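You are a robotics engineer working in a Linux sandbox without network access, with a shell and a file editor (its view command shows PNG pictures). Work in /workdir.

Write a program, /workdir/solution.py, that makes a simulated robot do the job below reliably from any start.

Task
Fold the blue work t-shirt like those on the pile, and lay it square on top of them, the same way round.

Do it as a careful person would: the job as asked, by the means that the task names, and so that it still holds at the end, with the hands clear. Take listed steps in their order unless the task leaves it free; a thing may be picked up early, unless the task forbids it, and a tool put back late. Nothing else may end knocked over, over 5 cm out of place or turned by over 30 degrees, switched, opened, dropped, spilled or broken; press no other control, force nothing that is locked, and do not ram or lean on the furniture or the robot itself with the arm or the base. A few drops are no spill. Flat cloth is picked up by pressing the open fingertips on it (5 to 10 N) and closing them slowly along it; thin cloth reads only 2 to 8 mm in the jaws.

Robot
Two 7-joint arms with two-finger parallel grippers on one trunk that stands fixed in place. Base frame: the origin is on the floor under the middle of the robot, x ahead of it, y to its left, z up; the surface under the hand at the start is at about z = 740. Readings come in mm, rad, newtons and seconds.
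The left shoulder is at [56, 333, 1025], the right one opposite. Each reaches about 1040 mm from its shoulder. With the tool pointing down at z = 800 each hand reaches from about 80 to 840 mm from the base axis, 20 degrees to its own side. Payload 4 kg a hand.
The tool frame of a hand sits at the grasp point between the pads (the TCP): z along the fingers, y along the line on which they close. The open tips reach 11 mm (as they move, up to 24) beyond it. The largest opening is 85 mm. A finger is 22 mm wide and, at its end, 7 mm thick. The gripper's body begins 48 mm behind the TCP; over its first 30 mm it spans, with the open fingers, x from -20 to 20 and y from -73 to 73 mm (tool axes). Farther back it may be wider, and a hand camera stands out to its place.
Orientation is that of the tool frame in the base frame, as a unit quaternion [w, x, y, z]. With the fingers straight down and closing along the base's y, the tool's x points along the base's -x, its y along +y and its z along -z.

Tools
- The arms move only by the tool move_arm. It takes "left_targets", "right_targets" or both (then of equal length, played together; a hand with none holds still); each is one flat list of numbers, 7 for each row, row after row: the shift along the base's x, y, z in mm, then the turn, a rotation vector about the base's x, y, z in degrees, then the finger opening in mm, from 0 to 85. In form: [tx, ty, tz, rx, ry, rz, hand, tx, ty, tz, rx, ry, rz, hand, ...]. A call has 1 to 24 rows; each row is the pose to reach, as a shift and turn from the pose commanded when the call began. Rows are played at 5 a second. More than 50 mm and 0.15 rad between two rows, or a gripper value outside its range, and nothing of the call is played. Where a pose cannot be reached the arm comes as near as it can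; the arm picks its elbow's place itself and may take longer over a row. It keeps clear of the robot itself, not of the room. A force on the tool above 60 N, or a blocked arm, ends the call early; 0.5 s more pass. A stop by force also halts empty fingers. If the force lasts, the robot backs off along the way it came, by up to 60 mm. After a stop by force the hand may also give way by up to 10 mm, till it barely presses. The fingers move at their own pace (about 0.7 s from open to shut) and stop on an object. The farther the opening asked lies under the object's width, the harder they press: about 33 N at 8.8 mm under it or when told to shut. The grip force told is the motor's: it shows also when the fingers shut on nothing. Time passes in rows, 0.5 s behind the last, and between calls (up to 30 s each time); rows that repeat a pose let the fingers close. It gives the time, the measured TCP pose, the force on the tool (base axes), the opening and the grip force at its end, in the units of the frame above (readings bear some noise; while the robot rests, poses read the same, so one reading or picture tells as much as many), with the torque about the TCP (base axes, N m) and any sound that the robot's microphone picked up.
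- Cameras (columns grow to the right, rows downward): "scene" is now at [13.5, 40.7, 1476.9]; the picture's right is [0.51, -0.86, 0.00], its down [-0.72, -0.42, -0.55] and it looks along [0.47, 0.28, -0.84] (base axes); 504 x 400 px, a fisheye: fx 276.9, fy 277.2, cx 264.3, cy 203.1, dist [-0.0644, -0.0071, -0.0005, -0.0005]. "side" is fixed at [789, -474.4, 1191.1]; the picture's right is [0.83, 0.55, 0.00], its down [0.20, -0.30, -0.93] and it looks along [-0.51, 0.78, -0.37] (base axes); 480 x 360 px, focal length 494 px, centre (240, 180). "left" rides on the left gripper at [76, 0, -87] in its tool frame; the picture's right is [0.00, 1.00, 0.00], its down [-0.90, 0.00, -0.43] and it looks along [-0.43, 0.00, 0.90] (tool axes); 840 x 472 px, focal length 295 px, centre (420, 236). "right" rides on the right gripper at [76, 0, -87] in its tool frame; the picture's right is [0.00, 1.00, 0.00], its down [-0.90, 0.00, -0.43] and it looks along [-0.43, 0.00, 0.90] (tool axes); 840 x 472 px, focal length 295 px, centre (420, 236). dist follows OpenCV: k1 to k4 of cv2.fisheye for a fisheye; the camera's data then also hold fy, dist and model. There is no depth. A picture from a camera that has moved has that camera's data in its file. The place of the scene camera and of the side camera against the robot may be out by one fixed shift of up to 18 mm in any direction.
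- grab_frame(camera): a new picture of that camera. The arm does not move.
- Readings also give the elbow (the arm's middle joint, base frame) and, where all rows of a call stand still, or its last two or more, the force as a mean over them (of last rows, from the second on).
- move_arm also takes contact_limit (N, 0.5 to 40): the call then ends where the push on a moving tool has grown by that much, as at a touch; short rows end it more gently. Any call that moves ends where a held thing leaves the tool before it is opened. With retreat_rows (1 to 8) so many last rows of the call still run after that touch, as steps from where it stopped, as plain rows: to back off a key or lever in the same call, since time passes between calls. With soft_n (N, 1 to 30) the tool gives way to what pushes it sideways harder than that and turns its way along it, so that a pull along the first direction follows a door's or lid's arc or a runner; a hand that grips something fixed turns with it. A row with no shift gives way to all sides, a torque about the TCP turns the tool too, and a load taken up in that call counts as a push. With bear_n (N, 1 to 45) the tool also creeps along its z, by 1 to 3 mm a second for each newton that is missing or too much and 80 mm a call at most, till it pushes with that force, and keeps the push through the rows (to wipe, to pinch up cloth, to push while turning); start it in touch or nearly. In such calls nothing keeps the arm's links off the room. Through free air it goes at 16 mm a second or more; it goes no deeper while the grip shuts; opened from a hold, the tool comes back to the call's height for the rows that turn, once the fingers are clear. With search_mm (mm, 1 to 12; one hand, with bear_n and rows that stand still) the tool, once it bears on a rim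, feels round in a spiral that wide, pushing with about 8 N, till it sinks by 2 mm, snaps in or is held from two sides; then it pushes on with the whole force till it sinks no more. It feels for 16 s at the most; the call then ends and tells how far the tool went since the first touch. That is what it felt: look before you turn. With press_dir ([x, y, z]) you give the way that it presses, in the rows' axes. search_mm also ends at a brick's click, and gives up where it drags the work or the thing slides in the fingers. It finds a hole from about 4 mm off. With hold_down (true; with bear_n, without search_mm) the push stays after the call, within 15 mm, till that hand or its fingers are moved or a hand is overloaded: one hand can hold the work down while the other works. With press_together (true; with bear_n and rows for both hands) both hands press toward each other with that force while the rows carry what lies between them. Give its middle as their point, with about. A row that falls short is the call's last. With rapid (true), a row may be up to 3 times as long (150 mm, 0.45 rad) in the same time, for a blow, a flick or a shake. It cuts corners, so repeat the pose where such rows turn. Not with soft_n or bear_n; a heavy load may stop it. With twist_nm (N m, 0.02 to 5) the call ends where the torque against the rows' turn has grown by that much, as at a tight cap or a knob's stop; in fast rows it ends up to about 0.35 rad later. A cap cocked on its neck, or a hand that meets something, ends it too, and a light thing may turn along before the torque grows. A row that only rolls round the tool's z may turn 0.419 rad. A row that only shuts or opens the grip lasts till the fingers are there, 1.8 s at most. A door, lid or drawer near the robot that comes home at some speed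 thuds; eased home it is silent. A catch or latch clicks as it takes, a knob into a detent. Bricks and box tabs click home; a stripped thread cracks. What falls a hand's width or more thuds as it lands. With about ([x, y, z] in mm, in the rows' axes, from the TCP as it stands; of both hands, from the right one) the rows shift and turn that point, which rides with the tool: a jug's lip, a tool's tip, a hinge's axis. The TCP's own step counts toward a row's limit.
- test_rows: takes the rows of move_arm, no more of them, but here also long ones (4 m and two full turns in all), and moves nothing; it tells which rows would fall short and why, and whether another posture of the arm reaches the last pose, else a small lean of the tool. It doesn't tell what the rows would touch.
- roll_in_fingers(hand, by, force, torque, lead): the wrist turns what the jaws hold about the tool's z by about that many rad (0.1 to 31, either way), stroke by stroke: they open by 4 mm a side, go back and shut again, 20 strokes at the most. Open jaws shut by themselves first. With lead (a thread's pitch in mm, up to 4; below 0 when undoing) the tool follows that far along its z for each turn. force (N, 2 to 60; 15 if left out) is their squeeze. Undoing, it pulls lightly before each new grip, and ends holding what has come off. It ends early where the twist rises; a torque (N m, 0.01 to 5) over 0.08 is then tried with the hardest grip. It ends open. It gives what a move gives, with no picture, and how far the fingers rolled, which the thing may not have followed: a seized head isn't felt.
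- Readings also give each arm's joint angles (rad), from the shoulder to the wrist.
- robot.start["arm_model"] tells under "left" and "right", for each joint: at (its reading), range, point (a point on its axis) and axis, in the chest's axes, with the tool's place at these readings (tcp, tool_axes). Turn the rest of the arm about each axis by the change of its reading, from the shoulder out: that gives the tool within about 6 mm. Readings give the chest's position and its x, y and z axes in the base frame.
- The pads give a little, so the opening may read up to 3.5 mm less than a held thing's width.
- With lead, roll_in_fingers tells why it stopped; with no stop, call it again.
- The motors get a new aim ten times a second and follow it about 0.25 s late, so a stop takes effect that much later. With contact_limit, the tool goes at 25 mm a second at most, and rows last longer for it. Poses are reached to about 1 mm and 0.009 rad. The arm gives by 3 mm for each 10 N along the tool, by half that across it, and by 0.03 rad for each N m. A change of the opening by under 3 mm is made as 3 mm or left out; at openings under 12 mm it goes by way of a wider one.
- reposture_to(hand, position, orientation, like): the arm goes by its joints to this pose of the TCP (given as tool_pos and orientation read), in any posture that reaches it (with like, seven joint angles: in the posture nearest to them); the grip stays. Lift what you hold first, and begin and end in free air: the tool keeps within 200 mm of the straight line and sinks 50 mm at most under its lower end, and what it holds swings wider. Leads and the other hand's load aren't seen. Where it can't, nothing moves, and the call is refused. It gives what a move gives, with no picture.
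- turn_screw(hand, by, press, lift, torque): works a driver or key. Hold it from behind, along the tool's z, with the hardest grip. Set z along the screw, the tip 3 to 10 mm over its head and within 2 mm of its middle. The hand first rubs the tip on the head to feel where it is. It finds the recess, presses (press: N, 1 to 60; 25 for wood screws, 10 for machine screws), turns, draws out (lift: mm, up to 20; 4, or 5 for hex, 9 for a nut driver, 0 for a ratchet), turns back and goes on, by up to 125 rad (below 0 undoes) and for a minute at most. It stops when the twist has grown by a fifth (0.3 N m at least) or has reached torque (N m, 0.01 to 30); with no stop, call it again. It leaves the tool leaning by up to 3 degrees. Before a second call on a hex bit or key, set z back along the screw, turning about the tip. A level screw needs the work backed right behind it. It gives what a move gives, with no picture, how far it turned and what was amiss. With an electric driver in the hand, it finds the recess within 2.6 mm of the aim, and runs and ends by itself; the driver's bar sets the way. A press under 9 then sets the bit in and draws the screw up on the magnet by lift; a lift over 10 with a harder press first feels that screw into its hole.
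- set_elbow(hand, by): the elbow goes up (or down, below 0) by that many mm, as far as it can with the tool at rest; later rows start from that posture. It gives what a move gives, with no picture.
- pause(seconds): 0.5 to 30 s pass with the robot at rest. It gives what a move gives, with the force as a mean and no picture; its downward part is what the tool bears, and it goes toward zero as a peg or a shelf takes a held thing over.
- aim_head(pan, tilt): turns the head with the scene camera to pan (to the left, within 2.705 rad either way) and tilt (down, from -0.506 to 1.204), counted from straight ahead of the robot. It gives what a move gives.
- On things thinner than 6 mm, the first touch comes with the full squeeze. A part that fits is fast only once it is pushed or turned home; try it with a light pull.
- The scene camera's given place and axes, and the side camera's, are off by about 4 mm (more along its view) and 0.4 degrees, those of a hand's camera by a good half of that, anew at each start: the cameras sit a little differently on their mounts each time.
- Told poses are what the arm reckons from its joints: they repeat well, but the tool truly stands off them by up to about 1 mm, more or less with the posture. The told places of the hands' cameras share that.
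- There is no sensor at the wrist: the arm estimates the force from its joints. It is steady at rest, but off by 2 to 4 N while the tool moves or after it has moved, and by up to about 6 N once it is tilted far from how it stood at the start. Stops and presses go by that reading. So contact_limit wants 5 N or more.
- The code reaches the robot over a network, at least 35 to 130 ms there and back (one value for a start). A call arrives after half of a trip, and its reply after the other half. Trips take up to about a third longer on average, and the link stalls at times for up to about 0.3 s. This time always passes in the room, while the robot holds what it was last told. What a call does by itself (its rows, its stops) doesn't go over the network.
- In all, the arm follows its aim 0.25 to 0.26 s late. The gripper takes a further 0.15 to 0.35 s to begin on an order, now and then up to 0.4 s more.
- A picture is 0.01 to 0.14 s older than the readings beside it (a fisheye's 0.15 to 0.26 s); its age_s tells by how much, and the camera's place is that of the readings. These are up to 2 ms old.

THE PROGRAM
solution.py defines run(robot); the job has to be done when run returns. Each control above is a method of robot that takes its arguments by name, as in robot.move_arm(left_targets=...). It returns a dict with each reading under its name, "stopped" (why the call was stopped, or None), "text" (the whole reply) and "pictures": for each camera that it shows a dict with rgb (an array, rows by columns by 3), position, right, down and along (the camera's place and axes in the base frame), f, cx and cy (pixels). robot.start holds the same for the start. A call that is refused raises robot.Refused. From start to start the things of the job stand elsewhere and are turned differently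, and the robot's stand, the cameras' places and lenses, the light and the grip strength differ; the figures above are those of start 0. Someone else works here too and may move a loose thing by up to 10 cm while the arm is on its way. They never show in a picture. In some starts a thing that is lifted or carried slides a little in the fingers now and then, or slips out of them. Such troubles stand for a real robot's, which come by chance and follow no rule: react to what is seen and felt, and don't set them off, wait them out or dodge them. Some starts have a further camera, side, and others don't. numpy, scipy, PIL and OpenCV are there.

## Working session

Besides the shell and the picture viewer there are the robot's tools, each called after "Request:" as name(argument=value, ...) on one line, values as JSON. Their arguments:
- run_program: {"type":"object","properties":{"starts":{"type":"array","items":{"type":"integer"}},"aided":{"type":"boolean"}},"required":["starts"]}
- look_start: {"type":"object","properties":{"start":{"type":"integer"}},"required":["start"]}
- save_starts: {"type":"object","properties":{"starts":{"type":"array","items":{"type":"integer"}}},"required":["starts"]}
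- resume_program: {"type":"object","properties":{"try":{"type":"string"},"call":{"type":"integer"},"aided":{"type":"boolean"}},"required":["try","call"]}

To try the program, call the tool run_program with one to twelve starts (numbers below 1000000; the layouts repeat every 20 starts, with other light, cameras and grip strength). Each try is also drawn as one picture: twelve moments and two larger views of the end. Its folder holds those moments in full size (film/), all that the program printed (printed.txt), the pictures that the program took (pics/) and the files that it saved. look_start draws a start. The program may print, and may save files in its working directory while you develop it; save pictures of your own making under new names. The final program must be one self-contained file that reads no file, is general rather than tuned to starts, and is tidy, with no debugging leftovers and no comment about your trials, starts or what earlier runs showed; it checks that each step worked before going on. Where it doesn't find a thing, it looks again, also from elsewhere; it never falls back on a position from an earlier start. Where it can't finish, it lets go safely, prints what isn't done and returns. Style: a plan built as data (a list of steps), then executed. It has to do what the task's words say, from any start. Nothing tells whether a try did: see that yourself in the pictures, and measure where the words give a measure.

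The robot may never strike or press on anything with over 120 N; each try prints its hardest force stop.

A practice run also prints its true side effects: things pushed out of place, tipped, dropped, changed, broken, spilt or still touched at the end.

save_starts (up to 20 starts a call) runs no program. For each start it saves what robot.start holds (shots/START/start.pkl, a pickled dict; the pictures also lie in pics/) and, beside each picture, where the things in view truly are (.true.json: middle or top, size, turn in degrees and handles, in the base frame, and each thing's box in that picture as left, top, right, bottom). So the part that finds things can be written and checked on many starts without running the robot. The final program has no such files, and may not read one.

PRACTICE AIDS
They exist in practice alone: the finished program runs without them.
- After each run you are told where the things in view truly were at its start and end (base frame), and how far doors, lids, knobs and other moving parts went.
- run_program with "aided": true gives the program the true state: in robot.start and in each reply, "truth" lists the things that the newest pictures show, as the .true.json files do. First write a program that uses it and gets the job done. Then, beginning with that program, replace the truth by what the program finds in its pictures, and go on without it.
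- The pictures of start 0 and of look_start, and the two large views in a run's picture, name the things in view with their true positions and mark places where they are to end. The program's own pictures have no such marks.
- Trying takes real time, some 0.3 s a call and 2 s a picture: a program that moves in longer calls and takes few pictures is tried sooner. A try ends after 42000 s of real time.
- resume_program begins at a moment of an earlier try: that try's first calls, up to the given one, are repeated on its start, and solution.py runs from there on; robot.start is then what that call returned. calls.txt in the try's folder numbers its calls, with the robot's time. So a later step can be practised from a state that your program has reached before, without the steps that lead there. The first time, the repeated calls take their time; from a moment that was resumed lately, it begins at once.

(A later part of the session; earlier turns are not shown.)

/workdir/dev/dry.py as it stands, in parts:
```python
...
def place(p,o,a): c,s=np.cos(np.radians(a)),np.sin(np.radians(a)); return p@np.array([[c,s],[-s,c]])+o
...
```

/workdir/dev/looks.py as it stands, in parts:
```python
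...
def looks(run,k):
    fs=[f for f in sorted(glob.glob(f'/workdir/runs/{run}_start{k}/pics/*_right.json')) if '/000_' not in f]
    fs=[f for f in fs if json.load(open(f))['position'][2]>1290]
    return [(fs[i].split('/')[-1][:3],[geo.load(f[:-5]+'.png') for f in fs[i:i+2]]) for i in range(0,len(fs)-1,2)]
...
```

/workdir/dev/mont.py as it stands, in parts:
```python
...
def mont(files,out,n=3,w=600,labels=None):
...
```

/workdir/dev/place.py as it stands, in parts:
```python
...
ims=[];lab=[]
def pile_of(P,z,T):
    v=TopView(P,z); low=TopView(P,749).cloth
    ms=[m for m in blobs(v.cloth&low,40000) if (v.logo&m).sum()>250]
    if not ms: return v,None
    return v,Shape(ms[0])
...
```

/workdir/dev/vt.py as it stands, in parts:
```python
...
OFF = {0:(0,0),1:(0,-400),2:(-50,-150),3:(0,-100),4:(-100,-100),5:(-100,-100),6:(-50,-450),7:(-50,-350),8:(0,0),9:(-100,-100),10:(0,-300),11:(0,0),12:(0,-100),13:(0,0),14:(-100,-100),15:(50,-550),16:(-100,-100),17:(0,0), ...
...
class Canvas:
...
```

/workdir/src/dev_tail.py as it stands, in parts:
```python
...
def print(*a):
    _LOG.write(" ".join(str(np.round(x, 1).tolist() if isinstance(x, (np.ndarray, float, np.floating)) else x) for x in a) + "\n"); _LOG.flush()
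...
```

```bash
cd /workdir; cat > dev/shuts.py <<'EOF'
import re,glob,sys,numpy as np
rows=[]
for f in sorted(glob.glob('runs/04[3-7]_start*/log.txt')+glob.glob('runs/05*_start*/log.txt')):
    L=[l for l in open(f) if re.match(r'\d+ \[',l)]
    def parse(l):
        t=float(re.search(r' t ([\d.]+)',l).group(1))
        return t,{m[0]:(eval(m[1]),int(m[2]),eval(m[3]),float(m[4]),float(m[5])) for m in re.findall(r'\| ([lr]) (\[.*?\]) lean (\d+) F (\[.*?\]) w ([\d.]+) g ([\d.]+)',l)}
    for z,a,b in zip(L,L[1:],L[2:]):
        if '.set_down]' in a and ('.take_edges]' in b or '.pinch]' in b):
            (t0,A),(t1,B)=parse(a),parse(b); _,Z=parse(z)
            for h in B: rows.append((f[5:17],b.split()[1][1:-1],h,len(B),round(A[h][3]),Z[h][0][2],A[h][0][2],A[h][2][2],round(t1-t0,1),B[h][0][2],B[h][2][2],B[h][3]))
fast=[r for r in rows if r[8]<4.5]; slow=[r for r in rows if r[8]>=4.5]
print(len(fast),len(slow))
for r in fast: print(*r)
print('slow, little:'); [print(*r) for r in slow if r[-1]<2.1]
print('slow wide:'); [print(*r) for r in slow if r[4]>59]
for name in sorted({r[1] for r in slow}):
    s=[r for r in slow if r[1]==name]; print(name,len(s),'Fbefore',np.percentile([r[7] for r in s],[10,50,90]),'dur',np.percentile([r[8] for r in s],[10,50,90]),'Fafter',np.percentile([r[10] for r in s],[10,50,90]))
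EOF
python3 dev/shuts.py
```

```text
113 270
043_start18/ open_by_sleeves.pinch l 2 40 748 743 6.0 4.0 745 7.1 4.0
043_start18/ open_by_sleeves.pinch r 2 40 747 745 0.3 4.0 745 6.1 3.2
043_start3/l open_by_sleeves.pinch l 2 40 748 744 2.7 3.6 745 6.5 4.3
043_start3/l open_by_sleeves.pinch r 2 40 747 744 4.0 3.6 745 7.2 3.2
043_start6/l open_by_sleeves.pinch l 2 40 751 746 5.0 3.4 748 7.1 3.9
043_start6/l open_by_sleeves.pinch r 2 40 748 743 6.2 3.4 745 5.5 3.6
043_start6/l lay_out.take_edges l 2 49 744 740 5.6 3.0 744 6.5 3.1
043_start6/l lay_out.take_edges r 2 49 748 741 4.5 3.0 744 6.0 3.1
043_start8/l open_by_sleeves.pinch l 2 41 749 743 6.8 4.2 745 7.3 4.0
043_start8/l open_by_sleeves.pinch r 2 40 748 743 6.0 4.2 745 6.9 3.5
043_start8/l lay_out.take_edges l 2 47 748 741 6.2 1.8 744 1.8 16.0
043_start8/l lay_out.take_edges r 2 48 747 741 9.1 1.8 744 0.5 8.8
043_start9/l lay_out.take_edges l 2 46 748 742 3.4 4.0 744 7.2 3.6
043_start9/l lay_out.take_edges r 2 49 748 741 0.8 4.0 744 7.5 4.8
045_start173 fold_in.pinch l 2 38 746 745 7.0 4.1 746 6.7 3.5
045_start173 fold_in.pinch r 2 38 746 744 6.5 4.1 746 6.1 4.0
045_start173 fold_in.pinch l 2 38 743 743 6.5 3.0 744 6.5 2.9
045_start173 fold_in.pinch r 2 38 744 743 8.8 3.0 745 6.8 4.0
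045_start173 lay_on_pile.take_edges l 2 51 753 744 3.2 4.0 753 9.4 7.7
045_start173 lay_on_pile.take_edges r 2 52 755 744 0.3 4.0 751 9.5 7.7
045_start174 lay_on_pile.take_edges l 2 51 753 749 3.2 3.3 753 7.8 6.4
045_start174 lay_on_pile.take_edges r 2 53 755 749 1.9 3.3 750 7.2 7.6
045_start175 lay_out.take_edges l 2 49 744 742 7.1 3.2 744 7.8 4.0
045_start175 lay_out.take_edges r 2 48 748 741 7.0 3.2 744 7.7 3.2
045_start175 lay_on_pile.take_edges l 2 52 757 751 3.7 3.6 758 7.3 8.5
045_start175 lay_on_pile.take_edges r 2 52 754 745 0.8 3.6 749 7.4 8.8
045_start179 open_by_sleeves.pinch l 2 40 748 744 3.1 4.2 745 6.8 4.3
045_start179 open_by_sleeves.pinch r 2 41 745 742 8.3 4.2 744 6.6 3.2
045_start179 lay_out.take_edges l 2 50 745 741 7.5 3.6 744 7.2 3.2
045_start179 lay_out.take_edges r 2 50 748 741 0.7 3.6 744 6.6 3.5
045_start179 lay_on_pile.take_edges l 2 52 751 745 4.6 3.4 751 9.2 8.1
045_start179 lay_on_pile.take_edges r 2 52 755 744 4.1 3.4 751 8.0 7.6
047_start180 lay_out.take_edges l 2 49 751 743 1.6 3.9 744 5.8 2.3
047_start180 lay_out.take_edges r 2 48 752 747 1.9 3.9 744 7.2 2.9
047_start180 lay_out.take_edges l 1 60 751 742 0.7 2.5 744 8.2 2.3
047_start180 fold_in_half.take_edges l 2 58 750 747 1.5 3.4 746 8.0 3.6
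047_start180 fold_in_half.take_edges r 2 57 751 747 2.4 3.4 748 6.8 5.6
047_start182 lay_out.take_edges l 2 50 745 740 8.2 4.0 744 7.1 3.2
047_start182 lay_out.take_edges r 2 48 748 743 1.8 4.0 743 7.3 3.2
047_start182 lay_on_pile.take_edges l 2 52 751 744 4.4 3.5 749 6.9 8.4
047_start182 lay_on_pile.take_edges r 2 52 754 748 3.4 3.5 752 7.7 8.0
047_start187 fold_in_half.take_edges l 2 58 753 746 4.2 4.3 749 6.8 6.8
047_start187 fold_in_half.take_edges r 2 60 754 751 2.5 4.3 750 5.9 5.9
047_start187 lay_on_pile.take_edges l 2 53 753 746 5.3 3.0 750 8.3 9.2
047_start187 lay_on_pile.take_edges r 2 52 754 744 0.3 3.0 749 8.0 7.9
047_start191 fold_in.pinch l 2 39 747 743 7.1 3.6 744 7.1 2.9
047_start191 fold_in.pinch r 2 38 746 743 3.0 3.6 744 7.8 3.9
047_start194 lay_out.take_edges l 2 48 751 746 2.6 4.0 744 7.2 2.0
047_start194 lay_out.take_edges r 2 48 750 743 0.8 4.0 744 6.9 3.6
047_start194 lay_out.take_edges l 1 60 748 744 3.0 2.4 745 4.0 0.0
047_start194 lay_out.take_edges l 1 72 747 743 2.5 2.2 747 1.1 0.0
047_start194 lay_out.take_edges l 1 60 747 743 2.0 2.6 745 6.6 2.0
047_start194 lay_out.take_edges l 1 72 745 742 2.9 2.8 746 5.5 2.0
047_start194 lay_out.take_edges l 1 60 747 743 2.2 2.6 745 6.9 2.0
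047_start194 lay_out.take_edges l 1 72 745 741 1.3 3.2 745 6.0 2.0
047_start194 fold_in.pinch l 2 38 745 744 6.4 2.9 745 8.1 3.6
047_start194 fold_in.pinch r 2 38 746 744 8.4 2.9 745 6.9 3.2
047_start194 lay_on_pile.take_edges l 2 51 753 749 3.5 3.5 751 7.9 8.0
047_start194 lay_on_pile.take_edges r 2 52 755 746 1.4 3.5 753 9.9 7.7
047_start195 lay_on_pile.take_edges l 2 52 757 749 3.6 3.2 755 8.0 7.3
047_start195 lay_on_pile.take_edges r 2 52 755 745 4.0 3.2 752 8.4 9.5
050_start218 fold_in_half.take_edges l 2 59 750 742 1.4 3.9 745 7.7 4.8
050_start218 fold_in_half.take_edges r 2 57 755 748 -0.3 3.9 750 8.1 4.8
054_start203 open_by_sleeves.pinch l 2 40 751 746 2.4 3.9 745 7.1 4.1
054_start203 open_by_sleeves.pinch r 2 40 747 744 2.2 3.9 744 6.5 3.2
054_start203 fold_in.pinch l 2 38 744 743 7.4 3.5 745 7.8 4.1
054_start203 fold_in.pinch r 2 38 746 743 6.1 3.5 744 7.2 3.6
054_start203 lay_on_pile.take_edges l 2 52 755 746 1.8 3.5 751 9.5 7.7
054_start203 lay_on_pile.take_edges r 2 52 757 748 0.3 3.5 749 7.8 8.0
054_start205 fold_in.pinch l 2 38 744 743 5.7 3.7 744 6.9 3.1
054_start205 fold_in.pinch r 2 38 747 745 4.3 3.7 746 8.5 3.8
054_start205 tuck_in.pinch r 1 39 748 748 5.9 2.9 748 7.5 2.8
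054_start208 open_by_sleeves.pinch l 2 40 754 745 1.1 4.1 745 7.2 4.1
054_start208 open_by_sleeves.pinch r 2 40 749 744 6.4 4.1 745 7.4 3.6
054_start208 lay_out.take_edges l 2 49 753 744 0.0 3.4 744 7.2 1.9
054_start208 lay_out.take_edges r 2 48 752 741 0.4 3.4 744 6.9 3.1
054_start208 lay_out.take_edges l 1 60 750 741 0.7 2.5 745 7.2 1.9
054_start212 fold_in_half.take_edges l 2 59 747 744 2.0 3.6 747 7.4 4.8
054_start212 fold_in_half.take_edges r 2 58 750 740 2.0 3.6 746 6.8 7.6
054_start220 open_by_sleeves.pinch l 2 40 752 746 1.2 4.2 745 7.1 3.6
054_start220 open_by_sleeves.pinch r 2 41 747 743 2.0 4.2 744 6.1 3.1
054_start220 fold_in.pinch l 2 38 746 743 4.5 2.9 744 9.2 1.9
054_start220 fold_in.pinch r 2 38 747 744 3.8 2.9 745 6.1 3.6
054_start220 fold_in_half.take_edges l 2 59 751 747 1.4 2.8 745 8.1 0.0
054_start220 fold_in_half.take_edges r 2 57 754 748 1.3 2.8 748 7.0 1.7
054_start220 fold_in_half.take_edges r 1 83 741 733 4.7 3.2 747 5.9 6.7
054_start220 lay_on_pile.take_edges l 2 53 757 747 1.9 4.1 752 8.3 7.9
054_start220 lay_on_pile.take_edges r 2 52 759 751 1.9 4.1 752 7.8 7.7
054_start224 fold_in_half.take_edges l 2 57 748 740 4.8 2.7 746 6.9 8.1
054_start224 fold_in_half.take_edges r 2 57 750 741 -0.8 2.7 746 8.0 7.5
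054_start224 lay_on_pile.take_edges l 2 53 752 744 5.3 4.2 751 7.3 9.3
054_start224 lay_on_pile.take_edges r 2 51 754 750 2.6 4.2 753 7.9 8.4
054_start226 fold_in.pinch l 2 38 743 742 7.5 2.9 744 6.7 2.9
054_start226 fold_in.pinch r 2 38 744 743 7.2 2.9 744 6.9 4.3
054_start226 lay_on_pile.take_edges l 2 53 753 745 5.5 3.8 748 8.3 7.9
054_start226 lay_on_pile.take_edges r 2 53 755 746 2.5 3.8 755 8.3 9.4
054_start229 fold_in.pinch l 2 38 743 742 6.2 3.1 744 6.1 4.1
054_start229 fold_in.pinch r 2 38 746 744 5.5 3.1 745 6.2 3.2
054_start231 lay_out.take_edges l 1 60 750 746 2.0 2.3 744 3.6 0.0
054_start231 lay_out.take_edges l 1 72 748 744 2.2 2.2 748 2.5 0.0
054_start231 lay_out.take_edges l 1 60 749 746 1.2 2.4 745 2.5 0.0
054_start231 lay_out.take_edges l 1 72 749 745 1.8 2.2 749 1.1 0.0
054_start231 lay_out.take_edges l 1 60 752 747 1.2 2.3 747 2.1 0.0
054_start231 lay_out.take_edges l 1 73 749 745 2.3 2.2 748 1.5 0.0
054_start235 lay_on_pile.take_edges l 2 53 753 748 6.2 4.3 754 7.4 8.2
054_start235 lay_on_pile.take_edges r 2 52 755 746 0.8 4.3 749 8.6 8.2
054_start239 open_by_sleeves.pinch l 2 40 748 743 5.0 3.8 744 7.0 4.3
054_start239 open_by_sleeves.pinch r 2 40 745 743 5.6 3.8 744 7.1 3.2
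054_start239 tuck_in.pinch l 1 37 745 743 6.7 2.3 745 7.0 1.7
054_start239 fold_in_half.take_edges l 2 58 746 741 2.5 4.3 746 7.0 4.1
054_start239 fold_in_half.take_edges r 2 58 753 748 1.5 4.3 748 6.9 6.7
054_start239 lay_on_pile.take_edges l 2 52 753 745 3.3 3.2 751 8.3 7.2
054_start239 lay_on_pile.take_edges r 2 54 756 745 1.0 3.2 750 7.7 7.5
slow, little:
054_start208 shorten.pinch r 2 38 765 761 2.8 12.7 756 7.2 1.9
054_start217 fold_in_half.take_edges r 2 57 755 750 3.1 11.3 747 7.1 1.7
054_start220 lay_out.take_edges l 2 48 753 747 0.6 7.7 744 7.1 0.0
054_start226 shorten.pinch l 2 37 762 760 2.9 13.4 754 7.0 1.4
054_start231 lay_out.take_edges l 2 47 753 749 1.2 8.1 745 6.4 2.0
054_start231 lay_out.take_edges l 2 47 756 749 1.3 8.1 744 6.8 0.0
054_start231 lay_out.take_edges l 2 48 755 748 1.5 6.9 744 7.1 0.0
054_start235 shorten.pinch l 2 37 763 760 4.6 9.8 756 6.7 1.6
slow wide:
043_start18/ lay_out.take_edges r 1 60 748 744 2.0 11.4 744 6.9 2.5
043_start3/l lay_out.take_edges l 1 60 746 739 0.8 7.6 744 6.8 4.3
047_start180 lay_out.take_edges l 1 72 746 738 1.2 7.3 744 6.6 2.3
047_start194 lay_out.take_edges l 1 61 748 744 2.1 6.8 744 6.9 2.7
054_start217 fold_in_half.take_edges r 1 70 749 742 1.9 7.4 747 6.8 6.1
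054_start220 lay_out.take_edges l 1 60 750 741 0.5 11.4 744 6.7 2.9
054_start220 fold_in_half.take_edges l 2 70 748 740 0.6 11.4 745 7.1 6.0
054_start220 fold_in_half.take_edges r 2 71 748 742 2.0 11.4 746 7.0 2.4
fold_in.pinch 86 Fbefore [4.8  6.2  7.25] dur [7.4 8.  8.6] Fafter [6.75 7.   7.8 ]
fold_in_half.take_edges 37 Fbefore [0.6 2.9 7.5] dur [ 7.32  7.6  11.34] Fafter [6.4 7.  7.3]
lay_on_pile.take_edges 14 Fbefore [0.35 2.3  4.11] dur [4.5 7.9 8. ] Fafter [6.6  6.9  7.55]
lay_out.take_edges 83 Fbefore [0.52 1.9  7.1 ] dur [ 7.5  8.1 12. ] Fafter [6.4  7.   8.02]
open_by_sleeves.pinch 42 Fbefore [1.67 5.   7.48] dur [6.4 8.3 9.7] Fafter [6.6  7.   7.89]
shorten.pinch 8 Fbefore [2.05 2.9  3.9 ] dur [ 8.2  11.25 13.4 ] Fafter [6.7  6.95 7.26]
```

```bash
cd /workdir; cat >> dev/shuts.py <<'EOF'
print('=====')
for run in sorted({r[0] for r in rows}):
    f=glob.glob('runs/'+run.split('/')[0]+'/log.txt')[0]; x=open(f).read()
    tb=re.findall(r'survey.feel_height\].*?\| r \[.*?, (\d+)\]',x)
    pk=re.findall(r'## pack (\d+)',x); sh=re.findall(r"'SHORT': (\d+)",x)
    print(run,'table',tb[-1:], 'pack',pk,sh,'half',[(r[4],r[7],r[11]) for r in rows if r[0]==run and 'half' in r[1]],'pile',[(r[6],r[7],r[11]) for r in rows if r[0]==run and 'on_pile' in r[1]])
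EOF
python3 dev/shuts.py | sed -n '/=====/,$p'; for r in $(ls runs | cut -c1-3 | uniq); do f=$(ls -d runs/${r}_*/solution.py | head -1); echo "$r $(awk '/def slide|def turn_/,/^$/' $f | grep -o 'bear_n=[A-Za-z0-9_.]*\|force=[A-Za-z0-9_.]*' | tr '\n' ' ') $(grep -o 'TURN_[A-Z]*[ "=:]*[0-9.]*\|SLIDE_[A-Z]*[ "=:]*[0-9.]*' $f | sort -u | tr '\n' ' ')"; done | awk 'NF>1'
```

```text
=====
043_start11/ table [] pack [] [] half [] pile []
043_start18/ table [] pack [] [] half [] pile []
043_start3/l table [] pack [] [] half [] pile []
043_start6/l table [] pack [] [] half [] pile []
043_start8/l table [] pack [] [] half [] pile []
043_start9/l table [] pack [] [] half [] pile []
045_start164 table ['741'] pack [] [] half [(51, 1.5, 6.0), (52, 3.3, 6.4)] pile [(744, 3.1, 7.6), (748, 1.8, 8.4)]
045_start167 table ['741'] pack [] [] half [] pile []
045_start173 table ['741'] pack [] [] half [(51, 5.4, 5.1), (52, 8.6, 4.0)] pile [(744, 3.2, 7.7), (744, 0.3, 7.7)]
045_start174 table ['742'] pack [] [] half [(53, 1.2, 4.0), (51, 2.9, 3.6)] pile [(749, 3.2, 6.4), (749, 1.9, 7.6)]
045_start175 table ['741'] pack [] [] half [(52, 5.7, 7.9), (53, 7.0, 4.3)] pile [(751, 3.7, 8.5), (745, 0.8, 8.8)]
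045_start179 table ['741'] pack [] [] half [(52, 8.7, 8.9), (52, 2.3, 5.7)] pile [(745, 4.6, 8.1), (744, 4.1, 7.6)]
047_start180 table ['745'] pack [] [] half [(58, 1.5, 3.6), (57, 2.4, 5.6)] pile [(747, 1.5, 8.1), (753, 3.0, 8.1)]
047_start182 table ['740'] pack [] [] half [(58, 4.6, 4.4), (57, 4.5, 8.4)] pile [(744, 4.4, 8.4), (748, 3.4, 8.0)]
047_start187 table ['741'] pack [] [] half [(58, 4.8, 3.2), (57, 2.2, 7.2), (58, 4.2, 6.8), (60, 2.5, 5.9)] pile [(746, 5.3, 9.2), (744, 0.3, 7.9)]
047_start191 table ['744'] pack [] [] half [(59, 7.5, 5.2), (58, 4.6, 3.6)] pile [(745, 0.1, 8.1), (758, 3.9, 7.5)]
047_start194 table ['741'] pack [] [] half [(56, 2.1, 6.8), (58, 3.1, 4.1)] pile [(749, 3.5, 8.0), (746, 1.4, 7.7)]
047_start195 table ['741'] pack [] [] half [(58, 6.6, 6.4), (58, 7.5, 6.4)] pile [(749, 3.6, 7.3), (745, 4.0, 9.5)]
050_start218 table [] pack [] [] half [(59, 1.4, 4.8), (57, -0.3, 4.8)] pile []
054_start203 table ['744'] pack ['342'] [] half [(58, 0.6, 7.1), (58, 0.5, 4.8)] pile [(746, 1.8, 7.7), (748, 0.3, 8.0)]
054_start205 table ['741'] pack ['330'] [] half [(58, 2.6, 6.6), (58, 2.8, 8.0)] pile [(744, 5.6, 7.3), (749, 4.2, 8.0)]
054_start208 table ['746'] pack ['375'] ['50'] half [(57, 0.6, 4.3), (57, 0.5, 6.7)] pile [(751, 0.7, 7.2), (751, 0.2, 7.7)]
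054_start212 table ['741'] pack ['363'] ['60'] half [(59, 2.0, 4.8), (58, 2.0, 7.6)] pile [(745, 2.3, 8.0), (744, 1.9, 8.8)]
054_start217 table ['746'] pack ['344'] [] half [(58, 1.5, 3.1), (57, 3.1, 1.7), (70, 1.9, 6.1)] pile []
054_start220 table ['745'] pack ['328'] [] half [(59, 1.4, 0.0), (57, 1.3, 1.7), (70, 0.6, 6.0), (71, 2.0, 2.4), (83, 4.7, 6.7)] pile [(747, 1.9, 7.9), (751, 1.9, 7.7)]
054_start224 table ['741'] pack ['370'] ['50'] half [(57, 4.8, 8.1), (57, -0.8, 7.5)] pile [(744, 5.3, 9.3), (750, 2.6, 8.4)]
054_start226 table ['741'] pack ['362'] ['55'] half [(58, 7.5, 7.2), (59, 0.5, 3.6)] pile [(745, 5.5, 7.9), (746, 2.5, 9.4)]
054_start229 table ['741'] pack ['335'] [] half [(58, 6.6, 6.4), (57, 1.9, 7.6)] pile [(744, 3.9, 7.1), (748, 2.3, 7.1)]
054_start231 table ['745'] pack [] ['55'] half [] pile []
054_start235 table ['740'] pack ['372'] ['60'] half [(58, 7.1, 6.2), (59, 1.8, 3.9)] pile [(748, 6.2, 8.2), (746, 0.8, 8.2)]
054_start239 table ['741'] pack ['346'] [] half [(58, 2.5, 4.1), (58, 1.5, 6.7)] pile [(745, 3.3, 7.2), (745, 1.0, 7.5)]
018 bear_n=5  
023 force=5 bear_n=5  
026 force=5 bear_n=5  
028 force=5 bear_n=5  
031 force=5 bear_n=5  
033 force=5 bear_n=5  
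034 force=5 bear_n=5  
035 force=5 bear_n=5  
036 force=5 bear_n=5  
037 force=5 bear_n=5  
038 force=5 bear_n=5  
039 force=5 bear_n=5  
040 force=5 bear_n=5  
041 force=5 bear_n=5  
042 force=5 bear_n=5  
043 force=5 bear_n=5  
045 force=5 bear_n=5  
047 force=5 bear_n=5  
048 force=5 bear_n=5  
049 force=5 bear_n=5  
050 force=5 bear_n=5  
051 force=5 bear_n=5  
052 force=5 bear_n=5  
054 force=5 bear_n=5  
```

```bash
cd /workdir; cat > dev/after.py <<'EOF'
# the looks at the pile after the shirt is on it
exec(open('/workdir/dev/place.py').read().split("for a in sys.argv")[0])
for a in sys.argv[1:]:
    r,k=a.split('_'); k=int(k); dx,dy=OFF[k%20]; L=looks(r,k)
    n=len(re.findall(r"truth.*neck",open(f'/workdir/runs/{r}_start{k}/log.txt').read().split('step: bring the collar')[1]))
    for j in (-n,-1):
        v,s=pile_of(L[j][1],790,None)
        if j==-n: o=s.centre
        c=Canvas(v.rgb,o[0]-230,o[0]+240,o[1]-190,o[1]+190,1.0,0.7); ims.append(c.im); lab.append(f'{k} {j}')
mont(ims,'/workdir/v/m.png',6,320,lab)
EOF
python3 dev/after.py 054_220 054_229 054_239 054_226 054_212 054_205 054_208 054_235 054_224; cp v/m.png v/a.png; PAD=1 python3 dev/looks.py 054 6 320 226:8:14 208:8:14 235:8:14 224:8:14; cp v/m.png v/b.png; sed -n '/step: bring the collar/,$p' runs/054_start224/log.txt | sed 's/real [0-9]* //' | cut -c1-200 | grep -v take_pictures
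```

```text
step: bring the collar to the middle
     truth {'centre': [368, -435, 792], 'top_z': 818, 'own_corners': [[487, -372, 786], [518, -500, 783], [466, -522, 789], [426, -385, 803]], 'neck': [554, -407, 782]} 0.3 pic 178
## collar 35.4 goal 0 ('slide', 100) (np.float64(376.0), np.float64(292.0))
179 [slide.set_down] t 369.1  | r [481, -422, 858] lean 0 F [-2.5, 1.2, 0.2] w 83.1 g 0.0
181 [slide.set_down] t 370.6  | r [481, -422, 777] lean 0 F [-3.6, 0.1, 7.2] w 84.0 g 2.0
182 [slide.set_down] t 371.8  | r [481, -422, 777] lean 0 F [-2.9, 0.2, 5.4] w 83.7 g 1.7
183 [x_centre_collar.slide] t 372.6  | r [483, -448, 777] lean 0 F [-1.8, 2.0, 2.6] w 83.7 g 0.2
184 [x_centre_collar.slide] t 373.6  | r [483, -449, 866] lean 0 F [-2.0, 1.1, -0.4] w 83.1 g 0.1
     truth {'centre': [369, -439, 792], 'top_z': 819, 'own_corners': [[487, -373, 784], [516, -511, 784], [463, -528, 789], [427, -389, 802]], 'neck': [556, -424, 782]} 0.3 pic 188
## collar 25.5 goal 0 ('slide', 100) (np.float64(374.0), np.float64(291.0))
189 [slide.set_down] t 382.9  | r [481, -429, 861] lean 0 F [-0.7, 1.1, -0.6] w 83.1 g 0.0
191 [slide.set_down] t 384.5  | r [481, -429, 779] lean 0 F [-1.1, 0.8, 3.0] w 83.1 g 0.1
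192 [slide.set_down] t 385.7  | r [481, -429, 778] lean 0 F [-1.3, 0.7, 4.4] w 83.7 g 1.3
193 [x_centre_collar.slide] t 386.5  | r [484, -449, 777] lean 0 F [-1.3, 2.0, 3.7] w 83.1 g 0.4
194 [x_centre_collar.slide] t 388.2  | r [484, -450, 865] lean 0 F [-1.6, -0.2, 0.8] w 83.1 g 0.2
     truth {'centre': [370, -441, 792], 'top_z': 820, 'own_corners': [[488, -374, 783], [516, -516, 784], [462, -531, 789], [428, -391, 802]], 'neck': [558, -434, 782]} 0.3 pic 198
## collar end 17.8 (np.float64(372.0), np.float64(291.0))
step: check how it lies
done
```

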